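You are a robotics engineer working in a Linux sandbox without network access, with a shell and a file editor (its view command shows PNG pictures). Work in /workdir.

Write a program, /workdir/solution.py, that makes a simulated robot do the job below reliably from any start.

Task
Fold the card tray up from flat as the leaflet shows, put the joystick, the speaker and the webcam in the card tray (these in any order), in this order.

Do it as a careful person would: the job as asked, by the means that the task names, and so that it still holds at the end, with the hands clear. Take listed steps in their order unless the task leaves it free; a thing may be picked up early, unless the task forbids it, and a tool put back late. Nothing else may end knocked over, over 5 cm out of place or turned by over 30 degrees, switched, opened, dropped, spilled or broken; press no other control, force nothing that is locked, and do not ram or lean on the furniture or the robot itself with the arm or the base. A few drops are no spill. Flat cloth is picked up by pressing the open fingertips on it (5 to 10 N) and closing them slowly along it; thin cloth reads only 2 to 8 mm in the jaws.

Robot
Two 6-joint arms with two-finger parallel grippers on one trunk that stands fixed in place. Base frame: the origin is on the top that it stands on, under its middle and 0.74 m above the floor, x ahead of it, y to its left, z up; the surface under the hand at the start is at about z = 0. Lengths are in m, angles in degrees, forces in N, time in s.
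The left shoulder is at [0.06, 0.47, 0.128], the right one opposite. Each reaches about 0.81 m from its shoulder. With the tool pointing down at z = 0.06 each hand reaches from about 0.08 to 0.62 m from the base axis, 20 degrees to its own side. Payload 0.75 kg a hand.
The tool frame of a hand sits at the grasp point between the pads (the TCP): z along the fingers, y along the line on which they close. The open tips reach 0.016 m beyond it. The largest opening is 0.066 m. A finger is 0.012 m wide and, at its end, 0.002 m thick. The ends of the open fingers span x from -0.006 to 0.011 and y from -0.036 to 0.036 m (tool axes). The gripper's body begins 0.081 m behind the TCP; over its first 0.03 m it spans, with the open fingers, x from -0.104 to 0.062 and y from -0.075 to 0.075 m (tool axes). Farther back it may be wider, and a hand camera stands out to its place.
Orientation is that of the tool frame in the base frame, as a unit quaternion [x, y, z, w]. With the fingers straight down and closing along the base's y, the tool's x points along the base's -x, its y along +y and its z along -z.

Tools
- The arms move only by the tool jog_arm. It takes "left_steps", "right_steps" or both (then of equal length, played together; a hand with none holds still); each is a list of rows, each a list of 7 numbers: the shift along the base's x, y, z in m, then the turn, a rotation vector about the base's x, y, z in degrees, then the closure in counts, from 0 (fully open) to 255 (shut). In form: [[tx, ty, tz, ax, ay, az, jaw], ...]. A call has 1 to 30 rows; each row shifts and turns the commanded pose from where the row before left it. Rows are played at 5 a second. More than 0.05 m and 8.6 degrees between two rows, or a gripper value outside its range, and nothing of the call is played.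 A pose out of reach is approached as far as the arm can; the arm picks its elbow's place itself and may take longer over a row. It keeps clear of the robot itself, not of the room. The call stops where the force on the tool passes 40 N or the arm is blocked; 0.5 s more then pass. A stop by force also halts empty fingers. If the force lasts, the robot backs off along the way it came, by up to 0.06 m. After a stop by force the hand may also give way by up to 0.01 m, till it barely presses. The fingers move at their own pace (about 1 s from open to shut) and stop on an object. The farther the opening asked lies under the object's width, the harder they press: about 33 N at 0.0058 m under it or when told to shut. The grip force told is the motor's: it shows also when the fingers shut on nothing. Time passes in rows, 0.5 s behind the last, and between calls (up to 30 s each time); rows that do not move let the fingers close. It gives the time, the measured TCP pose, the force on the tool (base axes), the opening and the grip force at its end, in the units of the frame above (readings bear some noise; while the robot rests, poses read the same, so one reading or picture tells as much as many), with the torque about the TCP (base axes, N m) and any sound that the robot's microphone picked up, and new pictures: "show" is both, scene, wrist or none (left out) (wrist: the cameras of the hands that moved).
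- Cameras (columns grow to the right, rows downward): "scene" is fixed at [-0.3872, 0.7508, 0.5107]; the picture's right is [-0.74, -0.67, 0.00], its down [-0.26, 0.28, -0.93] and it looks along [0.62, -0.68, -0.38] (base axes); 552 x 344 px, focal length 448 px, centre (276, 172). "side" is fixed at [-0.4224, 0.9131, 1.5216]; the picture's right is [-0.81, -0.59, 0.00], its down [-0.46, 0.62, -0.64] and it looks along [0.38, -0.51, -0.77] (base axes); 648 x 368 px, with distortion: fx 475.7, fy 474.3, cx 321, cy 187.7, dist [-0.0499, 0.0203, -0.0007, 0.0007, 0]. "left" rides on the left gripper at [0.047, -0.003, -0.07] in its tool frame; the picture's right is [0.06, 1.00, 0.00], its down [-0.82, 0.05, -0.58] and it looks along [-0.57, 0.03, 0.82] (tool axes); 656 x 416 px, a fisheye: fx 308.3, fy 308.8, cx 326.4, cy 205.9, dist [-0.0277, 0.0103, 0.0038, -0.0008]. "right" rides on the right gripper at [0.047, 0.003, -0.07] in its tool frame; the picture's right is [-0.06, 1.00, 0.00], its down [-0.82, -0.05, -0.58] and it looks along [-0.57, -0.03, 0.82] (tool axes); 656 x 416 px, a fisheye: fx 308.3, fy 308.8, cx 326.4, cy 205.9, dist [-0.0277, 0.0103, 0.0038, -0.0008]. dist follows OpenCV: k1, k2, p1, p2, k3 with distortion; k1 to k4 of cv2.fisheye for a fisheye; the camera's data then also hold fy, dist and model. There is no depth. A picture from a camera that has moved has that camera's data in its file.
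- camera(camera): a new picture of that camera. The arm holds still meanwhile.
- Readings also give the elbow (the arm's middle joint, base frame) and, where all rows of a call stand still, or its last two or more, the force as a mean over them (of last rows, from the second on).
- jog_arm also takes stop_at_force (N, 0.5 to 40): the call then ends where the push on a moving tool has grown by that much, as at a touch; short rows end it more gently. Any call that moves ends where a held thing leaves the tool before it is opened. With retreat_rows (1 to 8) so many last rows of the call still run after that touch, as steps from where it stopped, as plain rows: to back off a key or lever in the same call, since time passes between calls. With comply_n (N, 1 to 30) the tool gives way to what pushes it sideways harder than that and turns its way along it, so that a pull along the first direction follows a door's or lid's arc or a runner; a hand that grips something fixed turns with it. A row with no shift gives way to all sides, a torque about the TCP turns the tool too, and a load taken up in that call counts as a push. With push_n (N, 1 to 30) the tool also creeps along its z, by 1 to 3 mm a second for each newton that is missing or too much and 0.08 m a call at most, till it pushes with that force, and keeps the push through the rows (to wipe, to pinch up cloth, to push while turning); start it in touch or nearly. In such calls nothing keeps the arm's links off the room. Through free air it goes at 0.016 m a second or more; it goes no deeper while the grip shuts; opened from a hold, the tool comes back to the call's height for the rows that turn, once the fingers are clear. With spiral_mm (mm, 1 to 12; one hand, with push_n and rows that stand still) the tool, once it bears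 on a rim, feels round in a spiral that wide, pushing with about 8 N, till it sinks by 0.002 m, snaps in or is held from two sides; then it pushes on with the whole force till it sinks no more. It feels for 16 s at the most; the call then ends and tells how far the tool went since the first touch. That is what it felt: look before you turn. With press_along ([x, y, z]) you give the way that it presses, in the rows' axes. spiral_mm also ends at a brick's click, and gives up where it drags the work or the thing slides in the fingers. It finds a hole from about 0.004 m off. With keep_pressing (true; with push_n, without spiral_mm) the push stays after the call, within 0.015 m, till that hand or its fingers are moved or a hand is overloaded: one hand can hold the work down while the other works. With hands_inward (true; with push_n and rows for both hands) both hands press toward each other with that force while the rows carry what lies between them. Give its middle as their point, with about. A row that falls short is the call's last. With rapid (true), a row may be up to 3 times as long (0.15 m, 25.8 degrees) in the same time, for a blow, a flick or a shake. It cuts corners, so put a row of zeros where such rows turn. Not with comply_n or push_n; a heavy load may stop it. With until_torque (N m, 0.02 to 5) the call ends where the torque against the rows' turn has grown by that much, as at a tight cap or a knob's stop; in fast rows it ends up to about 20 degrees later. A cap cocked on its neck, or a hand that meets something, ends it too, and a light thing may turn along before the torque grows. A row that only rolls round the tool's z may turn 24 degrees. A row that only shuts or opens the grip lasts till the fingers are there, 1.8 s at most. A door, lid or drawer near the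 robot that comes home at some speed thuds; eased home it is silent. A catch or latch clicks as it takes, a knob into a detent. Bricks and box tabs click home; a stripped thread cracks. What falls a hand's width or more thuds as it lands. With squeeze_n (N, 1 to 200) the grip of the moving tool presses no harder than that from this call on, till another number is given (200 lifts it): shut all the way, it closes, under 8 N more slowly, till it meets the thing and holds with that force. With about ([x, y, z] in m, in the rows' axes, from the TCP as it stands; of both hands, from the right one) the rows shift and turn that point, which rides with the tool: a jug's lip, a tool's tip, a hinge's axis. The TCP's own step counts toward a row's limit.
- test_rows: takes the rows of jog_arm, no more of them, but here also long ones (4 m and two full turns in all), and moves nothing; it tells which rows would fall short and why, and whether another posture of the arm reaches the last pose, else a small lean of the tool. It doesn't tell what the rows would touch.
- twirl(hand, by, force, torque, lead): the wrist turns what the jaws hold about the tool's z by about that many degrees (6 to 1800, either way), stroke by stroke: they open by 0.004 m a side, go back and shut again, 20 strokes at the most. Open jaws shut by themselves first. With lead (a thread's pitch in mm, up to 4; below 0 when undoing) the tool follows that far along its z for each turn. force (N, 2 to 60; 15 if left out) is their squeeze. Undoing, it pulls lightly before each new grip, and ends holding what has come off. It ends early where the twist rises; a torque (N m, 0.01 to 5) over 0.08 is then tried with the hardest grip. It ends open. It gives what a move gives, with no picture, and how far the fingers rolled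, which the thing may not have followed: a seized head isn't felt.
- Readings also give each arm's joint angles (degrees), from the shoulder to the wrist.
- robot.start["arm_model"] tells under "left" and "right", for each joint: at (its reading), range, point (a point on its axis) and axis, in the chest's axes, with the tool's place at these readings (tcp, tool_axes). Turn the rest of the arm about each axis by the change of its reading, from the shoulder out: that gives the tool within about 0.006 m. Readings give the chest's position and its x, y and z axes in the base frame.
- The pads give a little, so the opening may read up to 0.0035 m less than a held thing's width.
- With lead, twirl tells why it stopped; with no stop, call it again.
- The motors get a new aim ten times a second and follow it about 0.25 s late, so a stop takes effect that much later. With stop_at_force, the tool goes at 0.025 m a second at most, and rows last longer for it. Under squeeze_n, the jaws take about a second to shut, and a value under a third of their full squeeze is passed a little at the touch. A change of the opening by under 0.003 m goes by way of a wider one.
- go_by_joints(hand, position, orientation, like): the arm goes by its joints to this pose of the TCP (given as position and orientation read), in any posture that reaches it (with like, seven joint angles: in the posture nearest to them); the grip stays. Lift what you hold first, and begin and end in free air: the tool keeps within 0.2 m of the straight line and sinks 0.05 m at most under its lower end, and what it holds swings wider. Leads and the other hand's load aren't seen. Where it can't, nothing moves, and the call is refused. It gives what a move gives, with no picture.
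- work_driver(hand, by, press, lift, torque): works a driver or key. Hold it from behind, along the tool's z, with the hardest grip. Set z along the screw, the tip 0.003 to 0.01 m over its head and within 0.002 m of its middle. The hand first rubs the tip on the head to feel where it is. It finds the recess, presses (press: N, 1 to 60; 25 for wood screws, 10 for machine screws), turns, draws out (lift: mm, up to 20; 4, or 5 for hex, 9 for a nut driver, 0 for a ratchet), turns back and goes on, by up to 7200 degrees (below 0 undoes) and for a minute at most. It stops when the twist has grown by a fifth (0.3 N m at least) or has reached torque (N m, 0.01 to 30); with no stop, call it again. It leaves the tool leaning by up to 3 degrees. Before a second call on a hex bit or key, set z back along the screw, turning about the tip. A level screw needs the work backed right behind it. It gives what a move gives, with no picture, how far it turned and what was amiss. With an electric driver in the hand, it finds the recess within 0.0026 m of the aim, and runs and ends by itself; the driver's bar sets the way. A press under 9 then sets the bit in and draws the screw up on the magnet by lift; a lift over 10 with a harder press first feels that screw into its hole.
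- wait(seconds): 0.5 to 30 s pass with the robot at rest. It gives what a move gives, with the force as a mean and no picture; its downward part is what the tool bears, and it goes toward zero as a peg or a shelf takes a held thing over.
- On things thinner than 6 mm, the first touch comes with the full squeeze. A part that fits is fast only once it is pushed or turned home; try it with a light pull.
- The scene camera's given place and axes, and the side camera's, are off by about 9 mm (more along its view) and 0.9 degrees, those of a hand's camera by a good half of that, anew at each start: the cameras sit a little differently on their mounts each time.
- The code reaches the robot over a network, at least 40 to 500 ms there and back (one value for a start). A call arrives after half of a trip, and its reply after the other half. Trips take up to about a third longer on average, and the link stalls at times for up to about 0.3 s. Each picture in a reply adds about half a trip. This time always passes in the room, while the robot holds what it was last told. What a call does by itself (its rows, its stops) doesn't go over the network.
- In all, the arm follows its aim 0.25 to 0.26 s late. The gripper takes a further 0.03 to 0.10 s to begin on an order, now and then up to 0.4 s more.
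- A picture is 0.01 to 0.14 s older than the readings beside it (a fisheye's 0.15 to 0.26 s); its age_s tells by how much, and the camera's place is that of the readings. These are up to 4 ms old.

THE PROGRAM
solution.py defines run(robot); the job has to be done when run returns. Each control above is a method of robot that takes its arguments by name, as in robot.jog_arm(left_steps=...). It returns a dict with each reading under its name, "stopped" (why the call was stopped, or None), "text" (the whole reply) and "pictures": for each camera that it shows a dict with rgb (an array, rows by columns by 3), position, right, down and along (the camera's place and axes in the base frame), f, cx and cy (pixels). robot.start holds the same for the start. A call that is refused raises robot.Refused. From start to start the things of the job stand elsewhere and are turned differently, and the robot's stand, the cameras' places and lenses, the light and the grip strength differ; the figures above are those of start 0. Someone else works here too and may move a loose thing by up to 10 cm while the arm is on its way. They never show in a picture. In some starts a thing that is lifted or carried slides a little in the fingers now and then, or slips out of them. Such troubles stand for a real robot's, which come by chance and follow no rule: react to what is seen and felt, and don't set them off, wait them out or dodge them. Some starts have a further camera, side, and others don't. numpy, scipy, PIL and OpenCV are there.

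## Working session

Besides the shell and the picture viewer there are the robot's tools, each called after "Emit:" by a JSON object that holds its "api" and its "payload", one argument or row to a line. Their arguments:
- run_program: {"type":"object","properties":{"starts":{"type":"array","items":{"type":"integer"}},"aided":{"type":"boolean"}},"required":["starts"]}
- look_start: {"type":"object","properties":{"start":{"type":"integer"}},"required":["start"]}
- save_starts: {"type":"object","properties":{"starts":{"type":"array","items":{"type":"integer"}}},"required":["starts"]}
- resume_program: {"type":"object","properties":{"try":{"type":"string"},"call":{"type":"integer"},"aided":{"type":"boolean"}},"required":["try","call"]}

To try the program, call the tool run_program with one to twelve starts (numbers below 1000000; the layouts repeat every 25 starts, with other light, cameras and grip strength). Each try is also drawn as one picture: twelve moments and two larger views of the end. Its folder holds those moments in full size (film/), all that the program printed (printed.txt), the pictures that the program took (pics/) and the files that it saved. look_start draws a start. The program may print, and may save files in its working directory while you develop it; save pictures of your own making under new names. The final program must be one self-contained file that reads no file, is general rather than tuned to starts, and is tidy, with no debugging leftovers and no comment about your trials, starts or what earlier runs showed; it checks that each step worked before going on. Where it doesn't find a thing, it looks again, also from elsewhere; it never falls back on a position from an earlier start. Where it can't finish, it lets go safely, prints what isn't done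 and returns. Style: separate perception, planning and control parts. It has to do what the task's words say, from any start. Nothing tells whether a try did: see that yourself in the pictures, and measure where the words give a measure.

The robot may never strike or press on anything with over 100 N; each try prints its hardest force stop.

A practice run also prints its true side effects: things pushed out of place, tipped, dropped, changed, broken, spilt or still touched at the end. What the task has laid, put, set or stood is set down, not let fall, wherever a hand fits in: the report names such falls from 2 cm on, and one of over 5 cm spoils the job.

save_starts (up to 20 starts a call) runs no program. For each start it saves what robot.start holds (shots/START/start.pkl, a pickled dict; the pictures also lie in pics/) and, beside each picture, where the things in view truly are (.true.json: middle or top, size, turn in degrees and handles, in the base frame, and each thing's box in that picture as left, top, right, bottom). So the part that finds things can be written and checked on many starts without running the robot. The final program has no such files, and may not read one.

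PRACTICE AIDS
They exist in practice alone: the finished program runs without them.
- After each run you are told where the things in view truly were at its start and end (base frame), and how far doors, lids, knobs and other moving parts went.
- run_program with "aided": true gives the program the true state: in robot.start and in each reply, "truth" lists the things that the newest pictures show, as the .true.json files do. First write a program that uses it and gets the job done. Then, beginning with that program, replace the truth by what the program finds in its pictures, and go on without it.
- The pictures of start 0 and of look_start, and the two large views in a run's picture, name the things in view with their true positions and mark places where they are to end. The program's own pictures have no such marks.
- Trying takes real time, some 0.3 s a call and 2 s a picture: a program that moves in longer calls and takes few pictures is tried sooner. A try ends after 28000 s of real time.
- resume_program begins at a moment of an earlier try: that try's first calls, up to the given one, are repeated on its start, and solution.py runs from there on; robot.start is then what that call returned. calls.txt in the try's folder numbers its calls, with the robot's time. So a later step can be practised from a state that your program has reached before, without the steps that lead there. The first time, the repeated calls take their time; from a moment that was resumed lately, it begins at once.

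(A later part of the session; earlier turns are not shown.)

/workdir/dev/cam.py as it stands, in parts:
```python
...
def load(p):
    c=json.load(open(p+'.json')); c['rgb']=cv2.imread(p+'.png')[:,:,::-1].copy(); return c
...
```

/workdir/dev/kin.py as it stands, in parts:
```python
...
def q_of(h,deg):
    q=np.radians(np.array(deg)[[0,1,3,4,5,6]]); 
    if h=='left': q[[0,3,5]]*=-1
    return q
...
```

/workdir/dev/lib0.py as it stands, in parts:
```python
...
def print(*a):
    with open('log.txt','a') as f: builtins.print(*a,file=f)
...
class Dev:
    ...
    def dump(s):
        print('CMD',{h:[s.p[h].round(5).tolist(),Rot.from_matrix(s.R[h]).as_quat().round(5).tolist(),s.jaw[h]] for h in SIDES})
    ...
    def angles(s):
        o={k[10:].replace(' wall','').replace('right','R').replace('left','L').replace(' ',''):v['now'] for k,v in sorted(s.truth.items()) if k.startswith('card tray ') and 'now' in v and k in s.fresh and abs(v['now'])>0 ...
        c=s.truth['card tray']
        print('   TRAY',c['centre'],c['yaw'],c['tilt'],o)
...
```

View /workdir/tmp/a.png

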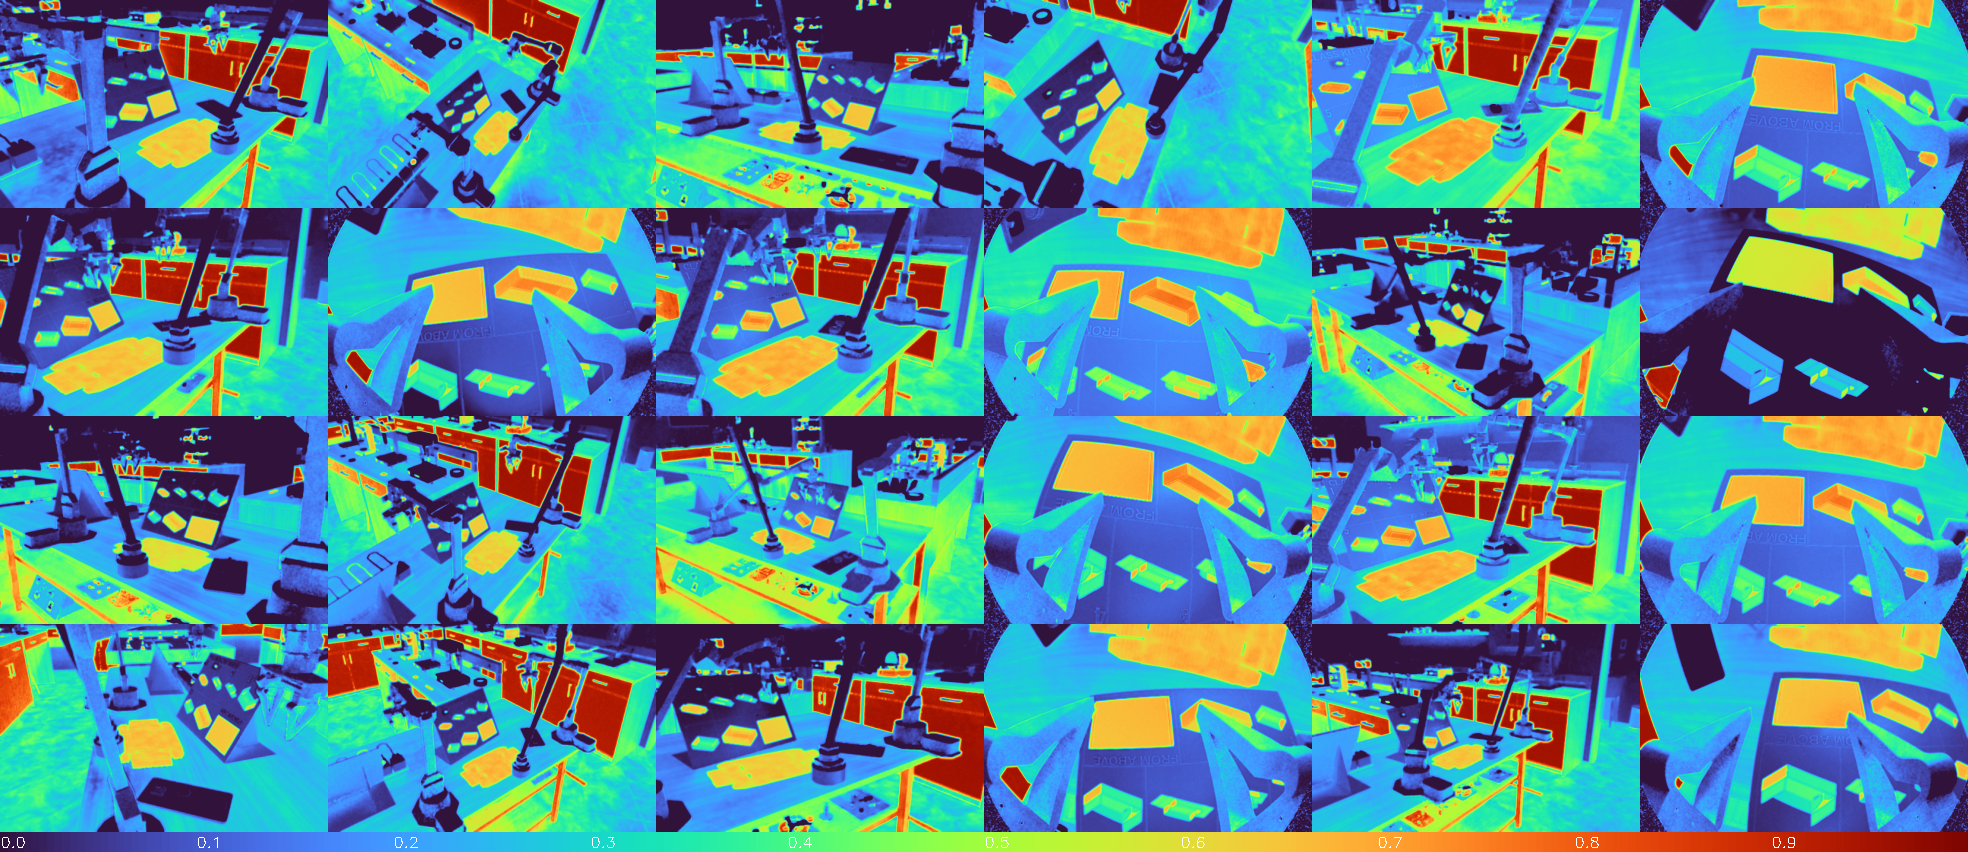

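```bash
cd /workdir; mkdir -p src; cat > src/a_base.py <<'E'
import numpy as np
import cv2
from scipy.optimize import least_squares
from scipy.spatial.transform import Rotation

MM = 0.001
HANDS = ('left', 'right')
SIGN = {'left': 1, 'right': -1}
X, Y, Z = np.eye(3)


class Failure(Exception):
    """A step of the job could not be done."""


# ---------------------------------------------------------------------------
# Geometry
# ---------------------------------------------------------------------------

def unit(v):
    v = np.asarray(v, float)
    return v / np.linalg.norm(v)


def rotvec_matrix(v):
    return cv2.Rodrigues(np.asarray(v, float))[0]


def matrix_rotvec(R):
    return Rotation.from_matrix(R).as_rotvec()


def turn(axis, degrees):
    return rotvec_matrix(np.asarray(axis, float) * np.radians(degrees))


def pose(R=None, p=(0, 0, 0)):
    T = np.eye(4)
    T[:3, :3] = np.eye(3) if R is None else R
    T[:3, 3] = p
    return T


def inverse(T):
    return pose(T[:3, :3].T, -T[:3, :3].T @ T[:3, 3])


def apply(T, points):
    return np.asarray(points, float) @ T[:3, :3].T + T[:3, 3]


def twist(x):
    """Pose from a shift and a rotation vector."""
    return pose(rotvec_matrix(x[3:]), x[:3])


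def untwist(T):
    return np.r_[T[:3, 3], matrix_rotvec(T[:3, :3])]


def planar(x, y, yaw):
    return pose(rotvec_matrix(Z * yaw), (x, y, 0))


def hinge(point, axis, degrees):
    R = turn(axis, degrees)
    return pose(R, point - R @ point)


def tool_axes(along, closing):
    """Orientation of a tool whose fingers point along one way and close along another."""
    z = unit(along)
    y = unit(closing - z * np.dot(closing, z))
    return np.column_stack([np.cross(y, z), y, z])

E
cat > src/b_card.py <<'E'

# ---------------------------------------------------------------------------
# The card blank. Its frame: origin on the table under the middle of the floor,
# x from the front wall to the back wall, y from the right end to the left end.
# ---------------------------------------------------------------------------

THICKNESS = 1.5 * MM
HALF_WIDTH = 66.0 * MM      # creases of the long walls
HALF_LENGTH = 95.8 * MM     # creases of the end walls
EAR_CREASE = 93.4 * MM
WALL_HEIGHT = 47.2 * MM
FLAP_EDGE = 193.4 * MM

CREASES = ('front', 'back', 'left front', 'left back', 'right front', 'right back',
           'left outer', 'left top', 'left inner', 'right outer', 'right top', 'right inner')
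CREASE = {name: i for i, name in enumerate(CREASES)}


class Panel:
    """A stiff part of the blank: its outline when flat (mm) and the crease it turns about."""

    def __init__(self, name, outline, parent=None, point=(0, 0), axis=X):
        self.name, self.parent, self.axis = name, parent, np.asarray(axis, float)
        self.point = np.array([point[0] * MM, point[1] * MM, THICKNESS / 2])
        corners = np.array(outline, float) * MM
        if cv2.contourArea(np.float32(outline), True) < 0:
            corners = corners[::-1]
        rim, marks, normals = [], [], []
        for a, b in zip(corners, np.roll(corners, -1, axis=0)):
            length = np.linalg.norm(b - a)
            n = max(1, round(length / (5 * MM)))
            rim += [a + (b - a) * k / n for k in range(n)]
            if length > 10 * MM:
                marks += [a + (b - a) * (k + 0.5) / n for k in range(n)]
                normals += [np.array([b[1] - a[1], a[0] - b[0]]) / length] * n
        self.rim, self.marks = (np.c_[v, np.full(len(v), THICKNESS / 2)] for v in (rim, marks))
        self.normals = np.c_[normals, np.zeros(len(normals))]


def blank_panels():
    def strip(sy, near, far, near_half, far_half):
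        return [(-near_half, sy * near), (near_half, sy * near), (far_half, sy * far), (-far_half, sy * far)]

    panels = [Panel('floor', strip(1, -95.8, 95.8, 66, 66))]
    ear = [(68.7, 93.4), (111.7, 93.4), (109.3, 130), (96, 155), (72, 155), (68.7, 151.5)]
    for wall, sx in (('front', -1), ('back', 1)):
        outline = [(sx * 66, -93.4), (sx * 113.2, -93.4), (sx * 113.2, 93.4), (sx * 66, 93.4)]
        panels.append(Panel(wall, outline, 'floor', (sx * 66, 0), -sx * Y))
        for end, sy in SIGN.items():
            outline = [(sx * x, sy * y) for x, y in ear]
            panels.append(Panel(f'{end} {wall}', outline, wall, (0, sy * 93.4), sy * X))
    for end, sy in SIGN.items():
        parent = 'floor'
        for part, near, far, halves in (('outer', 95.8, 142.7, (66.7, 66.7)),
                                        ('top', 142.7, 147.4, (64, 63.8)),
                                        ('inner', 147.4, 193.4, (63.8, 61))):
            name = f'{end} {part}'
            panels.append(Panel(name, strip(sy, near, far, *halves), parent, (0, sy * near), sy * X))
            parent = name
    return panels


PANELS = blank_panels()
SLOTS = [Panel('floor', [(sx * 21, sy * 88.7), (sx * 49.5, sy * 88.7), (sx * 49.5, sy * 93.2), (sx * 21, sy * 93.2)])
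         for sx in (-1, 1) for sy in (-1, 1)]


def panel_poses(angles):
    """Where each panel is, in the card's frame, with the creases bent by these angles."""
    poses = {'floor': np.eye(4)}
    for panel in PANELS[1:]:
        poses[panel.name] = poses[panel.parent] @ hinge(panel.point, panel.axis, angles[CREASE[panel.name]])
    return poses

E
cat > src/c_picture.py <<'E'

# ---------------------------------------------------------------------------
# Perception: pictures
# ---------------------------------------------------------------------------

class Picture:
    """A picture with its lens. Camera axes: x to the right, y down, z along the view."""

    def __init__(self, data):
        self.rgb = cv2.GaussianBlur(np.asarray(data['rgb'], np.float32), (0, 0), 0.7)
        self.height, self.width = self.rgb.shape[:2]
        self.focal = np.array([data['f'], data.get('fy', data['f'])], float)
        self.centre = np.array([data['cx'], data['cy']], float)
        self.dist = np.array(data.get('dist', np.zeros(5)), float)
        self.fisheye = data.get('model') == 'fisheye'
        u, _, vt = np.linalg.svd(np.column_stack([data['right'], data['down'], data['along']]))
        self.told_pose = pose(u @ vt, data['position'])
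        red, green, blue = np.moveaxis(self.rgb, -1, 0)
        self.brightness = self.rgb.max(axis=-1)
        self.yellowness = 1 - (2 * blue + 8) / (red + green + 8)
        self.yellowness[green < 0.55 * red] = 0

    def project(self, points):
        x, y, z = np.moveaxis(np.asarray(points, float), -1, 0)
        k = self.dist
        if self.fisheye:
            r = np.hypot(x, y) + 1e-12
            t = np.minimum(np.arctan2(r, z), 1.7)
            t2 = t * t
            scale = t * (1 + t2 * (k[0] + t2 * (k[1] + t2 * (k[2] + t2 * k[3])))) / r
            x, y = x * scale, y * scale
        else:
            x, y = x / np.maximum(z, 1e-3), y / np.maximum(z, 1e-3)
            r2 = np.minimum(x * x + y * y, 2.0)
            scale = 1 + r2 * (k[0] + r2 * (k[1] + r2 * k[4]))
            x, y = (x * scale + 2 * k[2] * x * y + k[3] * (r2 + 2 * x * x),
                    y * scale + k[2] * (r2 + 2 * y * y) + 2 * k[3] * x * y)
        return np.stack([x, y], axis=-1) * self.focal + self.centre

    def rays(self, pixels):
        """Unit directions through pixels of a fisheye."""
        xy = (np.asarray(pixels, float) - self.centre) / self.focal
        bent = np.linalg.norm(xy, axis=-1, keepdims=True) + 1e-12
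        t, k = bent, self.dist
        for _ in range(8):
            t2 = t * t
            t = bent / (1 + t2 * (k[0] + t2 * (k[1] + t2 * (k[2] + t2 * k[3]))))
        return np.concatenate([xy / bent * np.sin(t), np.cos(t)], axis=-1)

    def shows(self, pixels, margin=3):
        u, v = np.moveaxis(pixels, -1, 0)
        inside = (u > margin) & (v > margin) & (u < self.width - 1 - margin) & (v < self.height - 1 - margin)
        if self.fisheye:
            inside &= np.linalg.norm(pixels - self.centre, axis=-1) < 0.49 * self.width - margin
        return inside

    @staticmethod
    def sample(image, pixels):
        pixels = np.float32(pixels)
        grid = pixels if pixels.ndim == 3 else pixels[:, None]
        values = cv2.remap(image, grid[..., 0], grid[..., 1], cv2.INTER_LINEAR, borderMode=cv2.BORDER_REPLICATE)
        return values if pixels.ndim == 3 else values[:, 0]

E
cat > dev/fit0.py <<'E'
def silhouette(pic,T,poses,slots=True):
    """T: card frame -> camera. returns mask, samples(panel index, local pts), pixel normals"""
    mask=np.zeros((pic.height,pic.width),np.uint8); own=[];pts=[];px=[];nn=[]
    eye=inverse(T)[:3,3]
    def face(panel,P):
        loc=apply(inverse(P),eye); return Z*THICKNESS/2*np.sign(loc[2]-THICKNESS/2)
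    for panel in PANELS+SLOTS:
        P=poses[panel.name]; up=face(panel,P); M=T@P; hole=panel in SLOTS
        if not hole: cv2.fillPoly(mask,[np.int32(pic.project(apply(M,panel.rim+up))*8)],1,shift=3)
        if hole and not slots: continue
        m=panel.marks+up; n=panel.normals*(-1 if hole else 1)
        u=pic.project(apply(M,m)); t=pic.project(apply(M,m+np.cross(Z,n)*1e-4))-u; o=pic.project(apply(M,m+n*1e-4))-u
        t/=np.linalg.norm(t,axis=1,keepdims=True); k=np.c_[t[:,1],-t[:,0]]; k*=np.sign((k*o).sum(1))[:,None]
        own+=[(panel.name,hole)]*len(m); pts.append(m); px.append(u); nn.append(k)
    pts,px,nn=map(np.vstack,(pts,px,nn)); names=np.array([o[0] for o in own]); hole=np.array([o[1] for o in own])
    mf=mask.astype(np.float32)
    keep=pic.shows(px)&(hole|((pic.sample(mf,px+nn*2.5)<0.3)&(pic.sample(mf,px+nn*6)<0.3)))
    return mask,names[keep],pts[keep],px[keep],nn[keep],hole[keep]
def find_edges(pic,px,nn,reach,level):
    s=np.arange(-reach-3,reach+3.01,0.5); line=px[:,None]+nn[:,None]*s[None,:,None]
    y=pic.sample(pic.yellowness,line); br=pic.sample(pic.brightness,line); ok=pic.shows(line,1)
    i=np.arange(6,len(s)-7)
    cross=(y[:,i]>=level)&(y[:,i+1]<level)&(y[:,i-5]>level+0.05)&(y[:,i+6]<level-0.05)&(br[:,i+6]>0.65*br[:,i-5])&ok[:,i-5]&ok[:,i+6]&(br[:,i-5]>45)
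    cost=np.where(cross,abs(s[i]),1e9); j=cost.argmin(1); r=np.arange(len(px)); found=cross[r,j]; j=i[j]
    mid=(y[r,j-5]+y[r,j+6])/2
    w=j[:,None]+np.arange(-5,7); frac=np.clip((y[r[:,None],w]-y[r,j+6][:,None])/(y[r,j-5]-y[r,j+6]+1e-6)[:,None],0,1)
    off=s[j-5]-0.25+0.5*frac.sum(1)
    return found,px+nn*off[:,None]
def fit_flat(pic,T0,reaches=(45,30,16,8,4,3),angles=np.zeros(12)):
    poses=panel_poses(angles); x=np.zeros(6); level=0.48
    for reach in reaches:
        T=twist(x)@T0; mask,names,pts,px,nn,hole=silhouette(pic,T,poses,reach<10)
        found,e=find_edges(pic,px,nn,reach,level)
        P=np.array([apply(poses[n],p) for n,p in zip(names[found],pts[found])]); e=e[found]; n=nn[found]
        if len(P)<10: return None
        f=lambda x:np.r_[((pic.project(apply(twist(x)@T0,P))-e)*n).sum(1),x[:3]/0.03,x[3:]/0.1]
        r=least_squares(f,x,loss='cauchy',f_scale=max(0.5,reach/6),x_scale=[.01]*3+[.05]*3); x=r.x
    return twist(x)@T0,r.fun[:-6],e,P,n,len(px),hole[found]
E
cat > tmp/cal.py <<'E'
import sys,pickle,time
for f in ('src/a_base.py','src/b_card.py','src/c_picture.py','dev/fit0.py'): exec(open(f).read())
np.set_printoptions(precision=1,suppress=True,linewidth=200,floatmode='fixed',sign=' ')
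out={};ims=[]
for run in ('010_start12','010_start5'):
    am,tr,L=pickle.load(open(f'runs/{run}/id.pkl','rb')); c=tr[0]; C=planar(*c['centre'][:2],np.radians(c['yaw']+90)); prev={}
    for k,l in enumerate(L):
        if l['pic'] is None: continue
        h=l['h']; pic=Picture(l['pic']); t0=time.time()
        r=fit_flat(pic,prev.get(h,np.eye(4))@inverse(pic.told_pose)@C)
        if r is None: print('none'); continue
        T,res,e,P,n,tot,hole=r; D=T@inverse(C)@pic.told_pose; x=untwist(inverse(D)); good=(abs(res)<1).sum()
        if good>0.8*len(res) and good>60: prev[h]=D; out.setdefault((run,h),[]).append(dict(rep=l['rep'],told=pic.told_pose,cam=C@inverse(T),e=e,P=P,n=n,res=res,pic={k:v for k,v in l['pic'].items() if k!='rgb'},C=C,hole=hole))
        if k%8==0:
          print(run,h,k,x[:3]*1e3,np.degrees(x[3:]),good,len(res),tot,'%.2f %.1fs'%(np.median(abs(res)),time.time()-t0))
          im=l['pic']['rgb'][:,:,::-1].copy()
          for p,rr in zip(e,res): cv2.circle(im,(int(p[0]*8),int(p[1]*8)),12,(255,0,0) if abs(rr)<1 else (0,0,255),-1,shift=3)
          ims.append(im)
print({k:len(v) for k,v in out.items()})
pickle.dump(out,open('tmp/cal.pkl','wb'))
cv2.imwrite('tmp/a.png',np.vstack([np.hstack(ims[k:k+9:3]) for k in (0,14)]))
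E
python3 tmp/cal.py
```

```text
010_start12 left 0 [  0.9   6.7 -12.0] [ 1.9 -0.2 -0.9] 152 161 202 0.14 0.1s
010_start12 left 8 [-0.5  2.7  0.4] [-0.8 -1.7  1.1] 108 109 144 0.13 0.1s
010_start12 left 16 [ 3.9 -3.7 -8.8] [ 0.9 -2.4 -1.4] 102 105 157 0.06 0.1s
010_start12 left 24 [  3.8   3.5 -14.3] [ 1.4 -0.9 -4.6] 139 152 225 0.19 0.1s
010_start12 left 32 [ 1.3 -7.4 -2.0] [-2.5  0.8  1.1] 105 113 152 0.09 0.1s
010_start12 left 40 [-4.6  0.2 -2.5] [-0.8  1.3 -4.2] 101 103 152 0.10 0.1s
010_start12 left 48 [-2.4 -1.6  0.6] [-2.0 -1.0 -0.6] 104 123 156 0.10 0.1s
010_start12 right 56 [-4.3 -1.5 -3.0] [-2.0 -0.6 -3.3] 155 168 258 0.13 0.1s
010_start12 right 64 [-0.6  7.6  1.2] [-0.9  1.5 -2.0] 183 195 257 0.15 0.1s
010_start12 right 72 [ 1.5  6.4  0.3] [ 0.1  1.5 -2.1] 149 162 242 0.12 0.1s
010_start12 right 80 [-2.3  4.8  0.8] [-1.4  1.6 -3.8] 149 159 279 0.11 0.1s
010_start12 right 88 [-0.7  8.0  2.2] [-0.3 -1.3 -1.4] 163 169 257 0.10 0.1s
010_start12 right 96 [-3.1  8.3  4.0] [ 2.6  2.8 -1.6] 143 151 192 0.16 0.1s
010_start5 left 0 [-1.9  4.5 -9.6] [ 1.1 -2.8  4.4] 146 152 189 0.15 0.1s
010_start5 left 8 [-0.6 -4.2  2.1] [ 0.1 -1.3  4.8] 103 103 146 0.11 0.1s
010_start5 left 16 [ 2.8 -4.2 -4.3] [ 0.8 -2.9  5.1] 105 105 158 0.11 0.1s
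010_start5 left 24 [  3.9   1.9 -12.0] [ 1.7 -2.8  1.6] 143 159 226 0.16 0.1s
010_start5 left 32 [ 1.6 -2.5  1.1] [-1.5  0.5  6.4] 95 97 149 0.13 0.1s
010_start5 left 40 [-0.6  5.4  1.9] [ 0.7  0.2  2.3] 93 95 147 0.12 0.1s
010_start5 left 48 [-5.3 -5.1  6.6] [-1.4  2.5  4.9] 104 124 162 0.13 0.1s
010_start5 right 56 [ -8.0  -6.6 -11.4] [-0.0  0.8 -4.5] 151 166 269 0.14 0.1s
010_start5 right 64 [-7.0 -4.2 -5.8] [ 1.5  4.6 -2.1] 179 201 287 0.19 0.1s
010_start5 right 72 [-4.8  5.8 -4.9] [ 2.5  2.0 -3.8] 131 144 246 0.11 0.1s
010_start5 right 80 [-4.4  1.8 -7.0] [ 0.1  3.2 -4.8] 136 146 280 0.16 0.1s
010_start5 right 88 [-0.5 -0.8 -6.3] [ 0.6  2.5 -2.6] 166 176 279 0.15 0.1s
010_start5 right 96 [ 1.9  1.8 -9.1] [ 3.2  4.6 -1.5] 150 160 212 0.19 0.1s
{('010_start12', 'left'): 26, ('010_start12', 'right'): 26, ('010_start5', 'left'): 26, ('010_start5', 'right'): 26}
```

View /workdir/tmp/a.png

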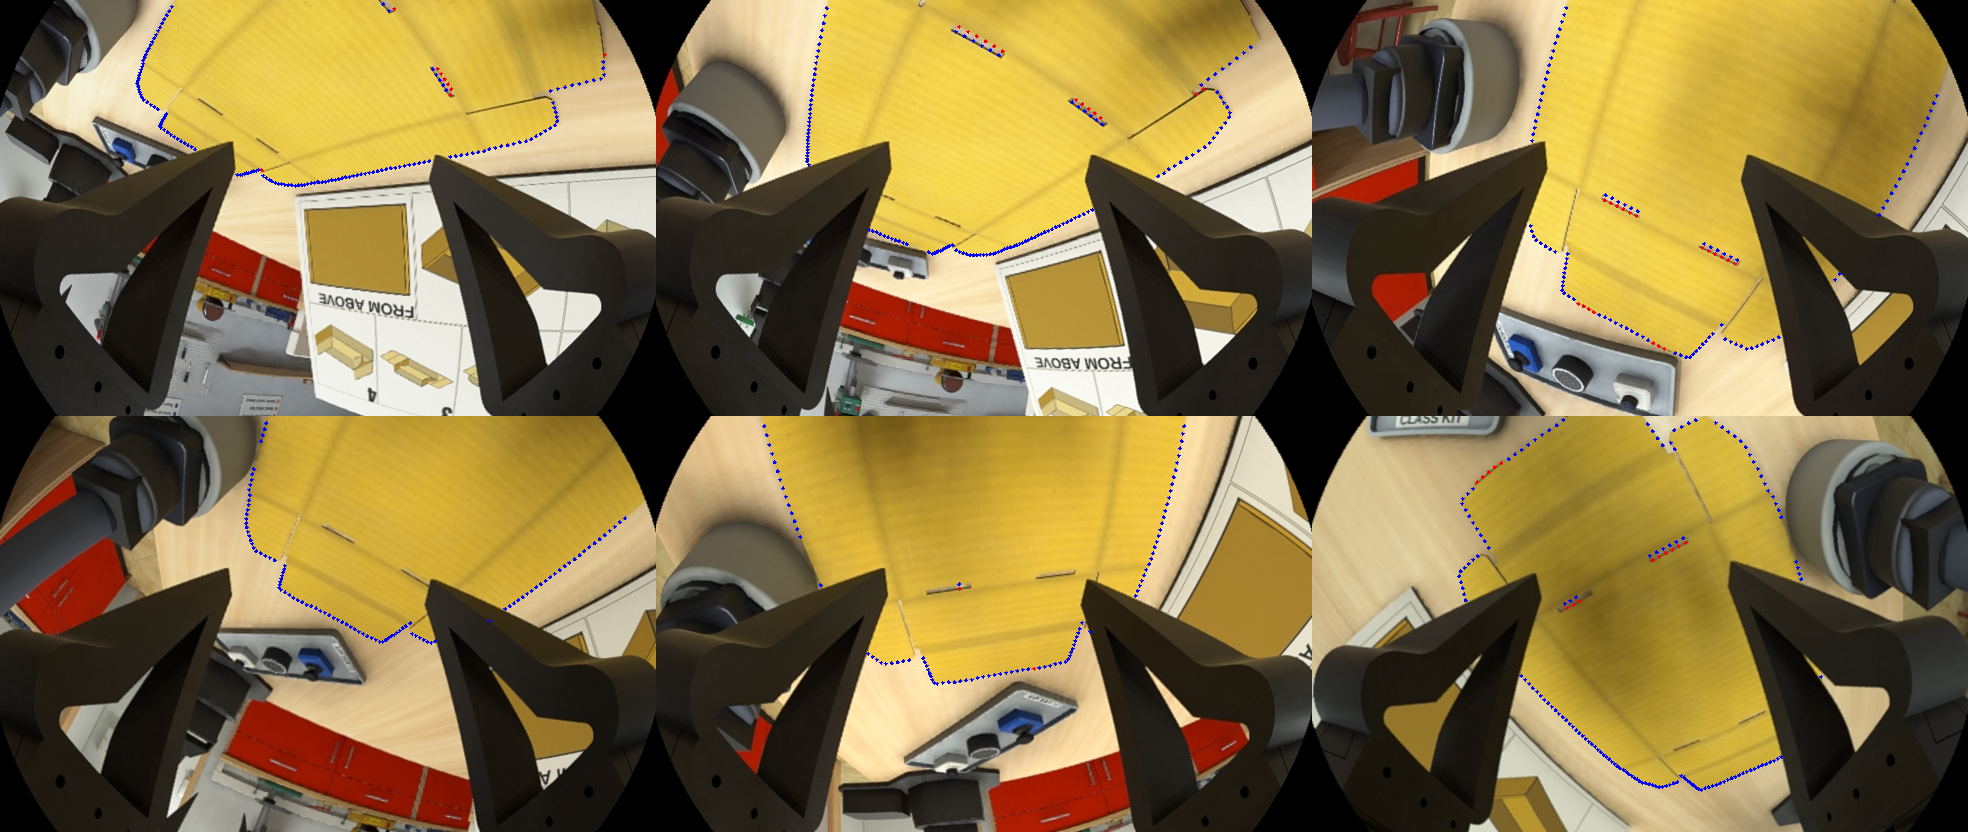

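```bash
cd /workdir; cat > tmp/cal2.py <<'E'
import sys,pickle,time
for f in ('src/a_base.py','src/b_card.py','src/c_picture.py'): exec(open(f).read())
sys.path.insert(0,'dev'); from kin import fk,ik,q_of,Rot
np.set_printoptions(precision=2,suppress=True,linewidth=200,floatmode='fixed',sign=' ')
D=pickle.load(open('tmp/cal.pkl','rb'))
W=900;img=np.full((4*220,6*300,3),255,np.uint8)
for row,((run,h),L) in enumerate(D.items()):
    Q=[];M=[]
    for l in L:
        r=l['rep']; Tm=pose(Rot.from_quat(r[h+'_orientation']).as_matrix(),r[h+'_position']); Q.append(ik(h,Tm[:3,3],Tm[:3,:3],q_of(h,r[h+'_joint angles']))); M.append(inverse(Tm)@l['told'])
    Q=np.array(Q); M0=M[0]@twist(np.mean([untwist(inverse(M[0])@m) for m in M],0)); 
    def dq(x):
        o=[]
        for l,q in zip(L,Q):
            T=l['cam']@inverse(M0@twist(np.r_[x[:3],0,0,0])); p,R,J=fk(h,q,True); o.append(np.linalg.solve(J,np.r_[T[:3,3]-p,matrix_rotvec(T[:3,:3]@R.T)]))
        return np.degrees(np.array(o))
    def feats(q):
        p,R,J=fk(h,q,True); com=R@np.array([-0.02,0,-0.11]); F=np.array([0,0,-1.]); return J.T@np.r_[F,np.cross(com,F)]
    G=np.array([feats(q) for q in Q])
    r=least_squares(lambda x:np.r_[((dq(x)-dq(x).mean(0))*[3,3,3,1,1,1]).ravel(),x/0.005],np.zeros(3)); d=dq(r.x)
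    print(run,h,'mount',r.x*1e3,'mean',d.mean(0),'std',d.std(0))
    S=np.diff(Q,axis=0,prepend=Q[:1])
    for j in range(6):
        print('   j',j,'corr grav %.2f dir %.2f'%(np.corrcoef(G[:,j]+1e-9*np.arange(len(Q)),d[:,j])[0,1],np.corrcoef(np.sign(S[:,j]),d[:,j])[0,1]),'q',np.array([np.corrcoef(Q[:,k],d[:,j])[0,1] for k in range(6)]))
        xx=G[:,j] if j in(1,2,3,4) else Q[:,j]; xx=(xx-xx.min())/(np.ptp(xx)+1e-9)
        for a,b,s in zip(xx,d[:,j]-d[:,j].mean(),S[:,j]): cv2.circle(img,(int(j*300+20+a*260),int(row*220+110-b*30)),3,(255,0,0) if s>0 else (0,0,255),-1)
        cv2.rectangle(img,(j*300,row*220),(j*300+299,row*220+219),(0,0,0))
cv2.imwrite('tmp/a.png',img)
E
python3 tmp/cal2.py
```

```text
010_start12 left mount [ 3.50  5.29  0.53] mean [-0.45 -1.58  2.23 -2.16 -2.09  0.18] std [ 1.05  1.20  1.55  2.84  1.65  2.72]
   j 0 corr grav -0.01 dir -0.64 q [-0.45  0.35 -0.19  0.44 -0.10  0.00]
   j 1 corr grav -0.42 dir -0.70 q [ 0.00 -0.46  0.33 -0.05  0.05  0.11]
   j 2 corr grav 0.01 dir -0.70 q [-0.11  0.66 -0.68  0.01  0.20  0.01]
   j 3 corr grav 0.49 dir -0.66 q [ 0.30  0.07 -0.20 -0.65  0.27  0.44]
   j 4 corr grav 0.33 dir -0.68 q [-0.15 -0.35  0.55  0.26 -0.61 -0.22]
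   j 5 corr grav -0.02 dir -0.66 q [-0.21  0.03  0.17  0.41 -0.35 -0.48]
010_start12 right mount [-4.81  2.64  1.80] mean [ 1.44 -0.31 -0.26 -1.83 -0.58  0.07] std [ 0.50  0.78  1.09  1.59  1.06  1.58]
   j 0 corr grav 0.06 dir -0.40 q [-0.28 -0.36  0.39  0.25 -0.25  0.00]
   j 1 corr grav -0.52 dir -0.65 q [-0.04 -0.48  0.45 -0.07 -0.03 -0.04]
   j 2 corr grav 0.33 dir -0.73 q [ 0.16  0.52 -0.55 -0.10  0.11  0.08]
   j 3 corr grav 0.38 dir -0.71 q [ 0.35 -0.03 -0.07 -0.54  0.31  0.20]
   j 4 corr grav 0.40 dir -0.61 q [ 0.10 -0.10  0.26 -0.08 -0.52 -0.02]
   j 5 corr grav 0.23 dir -0.77 q [-0.43 -0.10  0.08  0.40 -0.11 -0.43]
010_start5 left mount [ 2.94  4.32  3.07] mean [-2.08 -1.00  1.45  2.56 -1.33  0.95] std [ 1.09  1.36  1.67  2.66  1.93  2.42]
   j 0 corr grav 0.11 dir -0.67 q [-0.56  0.48 -0.27  0.48 -0.20 -0.09]
   j 1 corr grav -0.42 dir -0.71 q [ 0.03 -0.45  0.34 -0.03  0.03  0.04]
   j 2 corr grav 0.08 dir -0.72 q [-0.10  0.61 -0.63 -0.03  0.13 -0.01]
   j 3 corr grav 0.59 dir -0.66 q [ 0.37  0.03 -0.17 -0.68  0.34  0.56]
   j 4 corr grav 0.42 dir -0.66 q [-0.29 -0.37  0.57  0.43 -0.62 -0.36]
   j 5 corr grav 0.03 dir -0.72 q [-0.35  0.14  0.07  0.50 -0.42 -0.64]
010_start5 right mount [-1.66  3.38 -0.92] mean [ 0.24 -1.07  0.89 -0.26  0.68 -3.52] std [ 0.77  0.91  1.41  2.62  1.57  2.55]
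   j 0 corr grav -0.10 dir -0.38 q [-0.18 -0.09  0.14  0.25 -0.15  0.20]
   j 1 corr grav -0.50 dir -0.68 q [-0.01 -0.49  0.49 -0.13 -0.17  0.01]
   j 2 corr grav 0.28 dir -0.75 q [ 0.18  0.49 -0.54 -0.11  0.18  0.07]
   j 3 corr grav 0.62 dir -0.79 q [ 0.57 -0.11  0.09 -0.76 -0.04  0.50]
   j 4 corr grav 0.40 dir -0.60 q [ 0.01  0.02  0.14  0.01 -0.46 -0.07]
   j 5 corr grav 0.30 dir -0.82 q [-0.60 -0.01 -0.02  0.64  0.10 -0.56]
```

View /workdir/tmp/a.png

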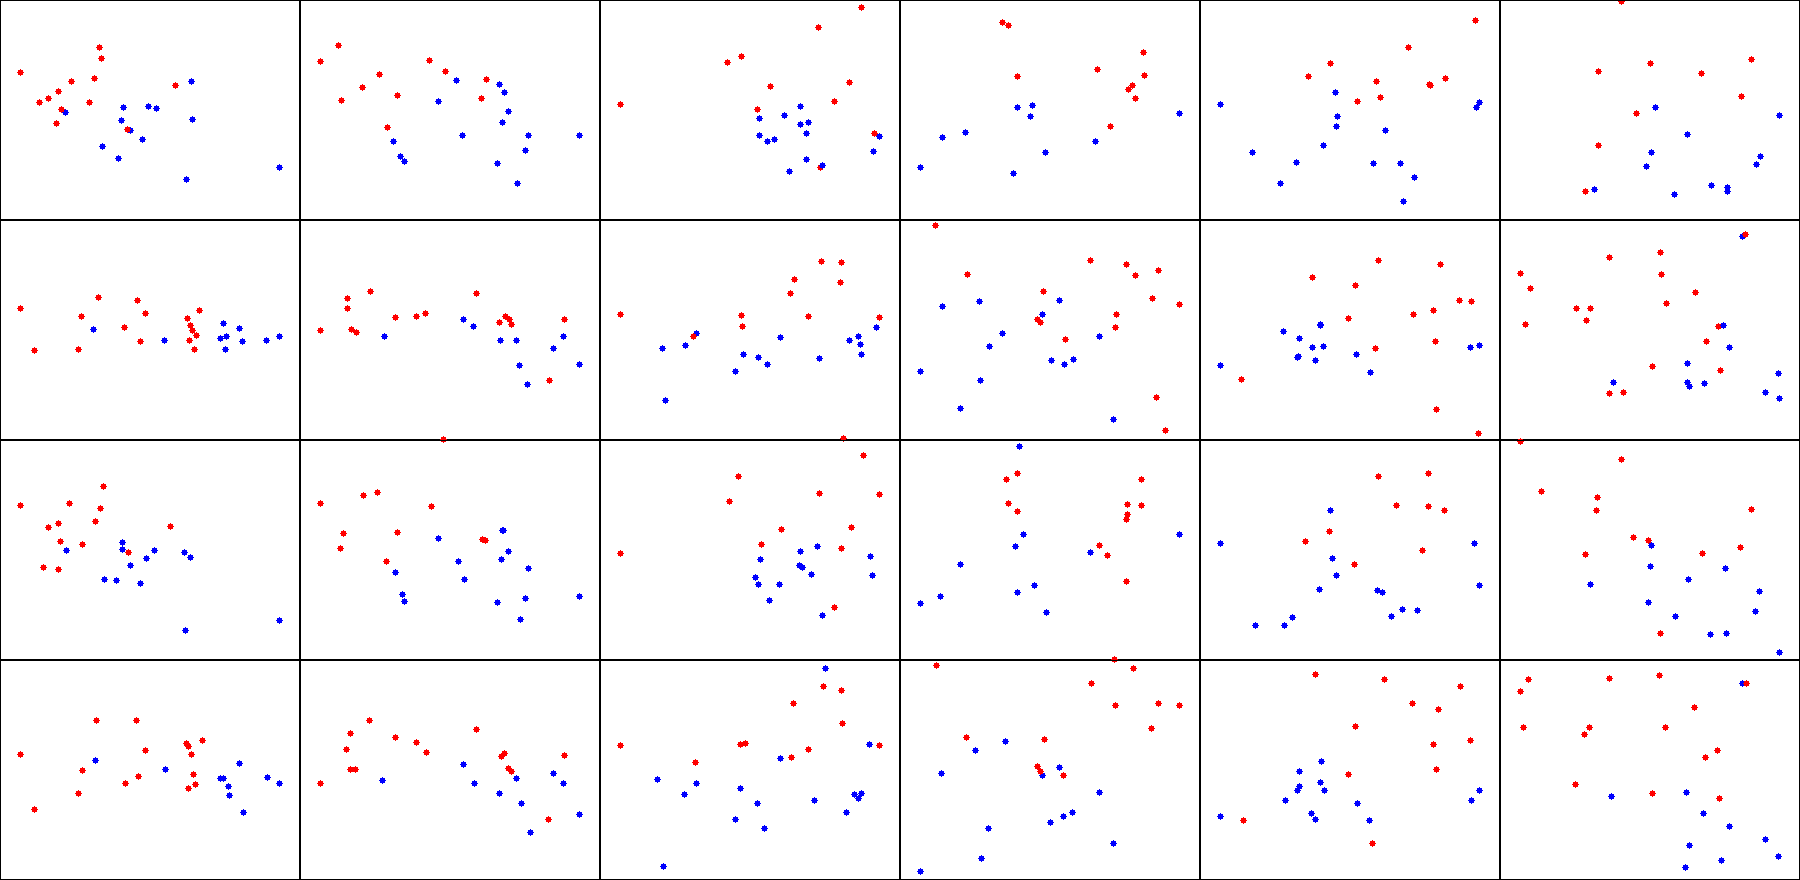

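```bash
cd /workdir; ls; ls dev src tmp runs; cat dev/lib0.py
```

```text
dev
pics
runs
shots
solution.py
src
start0
tmp
dev:
cam.py
e1.py
e2.py
e3.py
e4.py
e5.py
fit0.py
kin.py
lib0.py
sheet.py

runs:
003_start0
004_start12
005_start12
006_start12
007_start12
008_start12
009_start12
010_start12
010_start5
011_start12

src:
a_base.py
b_card.py
c_picture.py

tmp:
a.png
cal.pkl
cal.py
cal2.py
col.py
geo.py
id.py
id2.py
id3.py
ov.py
rect.py
scenes0.png
scenes1.png
scenes2.png
import os, time, numpy as np, cv2
from scipy.spatial.transform import Rotation as Rot, Slerp
np.set_printoptions(precision=4, suppress=True, linewidth=200)
SIDES=('left','right')
import builtins
def print(*a):
    with open('log.txt','a') as f: builtins.print(*a,file=f)
def unit(v):
    v=np.asarray(v,float); return v/np.linalg.norm(v)
def frame(z,y):
    z=unit(z); y=np.asarray(y,float); y=unit(y-z*(y@z)); return np.column_stack([np.cross(y,z),y,z])
def rot(axis,deg): return Rot.from_rotvec(unit(axis)*np.radians(deg)).as_matrix()
class Dev:
    def __init__(s,robot,cmd=None):
        s.r=robot; s.last=robot.start; s.n=0
        s.p={h:s.pos(h) for h in SIDES}; s.R={h:s.ori(h) for h in SIDES}; s.jaw={h:0 for h in SIDES}
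        s.truth={}
        s.note(robot.start)
        if cmd:
            for h in SIDES:
                s.p[h]=np.array(cmd[h][0]); s.R[h]=Rot.from_quat(cmd[h][1]).as_matrix(); s.jaw[h]=cmd[h][2]
    def dump(s):
        print('CMD',{h:[s.p[h].round(5).tolist(),Rot.from_matrix(s.R[h]).as_quat().round(5).tolist(),s.jaw[h]] for h in SIDES})
    def pos(s,h): return np.array(s.last[h+'_position'])
    def ori(s,h): return Rot.from_quat(s.last[h+'_orientation']).as_matrix()
    def note(s,rep):
        if 'left_position' in rep: s.last=rep
        t=rep.get('truth')
        if t:
            if isinstance(t,dict): t=t.get('things',t)
            s.fresh=set()
            for x in t: s.truth[x['name']]=x; s.fresh.add(x['name'])
    def angles(s):
        o={k[10:].replace(' wall','').replace('right','R').replace('left','L').replace(' ',''):v['now'] for k,v in sorted(s.truth.items()) if k.startswith('card tray ') and 'now' in v and k in s.fresh and abs(v['now'])>0.7}
        c=s.truth['card tray']
        print('   TRAY',c['centre'],c['yaw'],c['tilt'],o)
    def say(s,tag,hs=SIDES):
        for h in hs:
            e=Rot.from_matrix(s.ori(h)@s.R[h].T).as_rotvec(degrees=True)
            print(f"{tag:10s} t={s.last['time']:.1f} {h[0]} pos",s.pos(h),'err',((s.pos(h)-s.p[h])*1000).round(1),e.round(1),'F',s.last[h+'_ft_force'],'w',s.last[h+'_grip_width'],s.last[h+'_grasp_force'],s.last.get('stopped') or '')
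    def rows(s,h,way,v,w):
        p,R,j=s.p[h].copy(),s.R[h].copy(),s.jaw[h]; out=[]
        for wp in way:
            p1=p if wp[0] is None else np.asarray(wp[0],float); R1=R if len(wp)<2 or wp[1] is None else wp[1]; j1=j if len(wp)<3 or wp[2] is None else wp[2]
            rv=Rot.from_matrix(R1@R.T).as_rotvec(degrees=True)
            n=wp[3] if len(wp)>3 else max(1,int(np.ceil(max(np.linalg.norm(p1-p)/v,np.linalg.norm(rv)/w)-1e-6)))
            for i in range(n): out.append([*((p1-p)/n),*(rv/n),j+(j1-j)*(i+1)/n])
            p,R,j=p1,R1,j1
        return out,(p,R,j)
    def go(s,left=None,right=None,v=0.03,w=7.5,tag=None,**kw):
        ways={h:x for h,x in (('left',left),('right',right)) if x is not None}
        ways={h:(x if isinstance(x,list) else [x]) for h,x in ways.items()}
        rs={h:s.rows(h,x,v,w) for h,x in ways.items()}
        n=max(len(r[0]) for r in rs.values())
        for h,(r,e) in rs.items():
            while len(r)<n: r.append([0]*6+[e[2]])
        show=kw.pop('show',None)
        for a in range(0,n,30):
            k=dict(kw)
            if show and a+30>=n: k['show']=show
            rep=s.r.jog_arm(**{h+'_steps':[[float(x) for x in row] for row in r[a:a+30]] for h,(r,e) in rs.items()},**k)
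            s.note(rep)
            if rep['stopped']: break
        for h,(r,e) in rs.items():
            s.p[h],s.R[h],s.jaw[h]=e
            if rep['stopped']: s.p[h],s.R[h]=s.pos(h),s.ori(h)
        if tag: s.say(tag,list(rs))
        return rep
    def cam(s,c):
        rep=s.r.camera(camera=c); s.note(rep); return rep['pictures'][c]
def tcp(tip,R,side=0,width=0.0):
    """TCP for a fingertip at tip (side +-1: that finger's inner face)."""
    return np.asarray(tip,float)-R@np.array([0.0025,side*width/2,0.016])
def tray_frame(d):
    c=d.truth['card tray']; Rz=rot([0,0,1],c['yaw']+90); o=np.array([*c['centre'][:2],0.])
    return (lambda x,y,z=0: o+Rz@np.array([x,y,z])/1000), Rz
```

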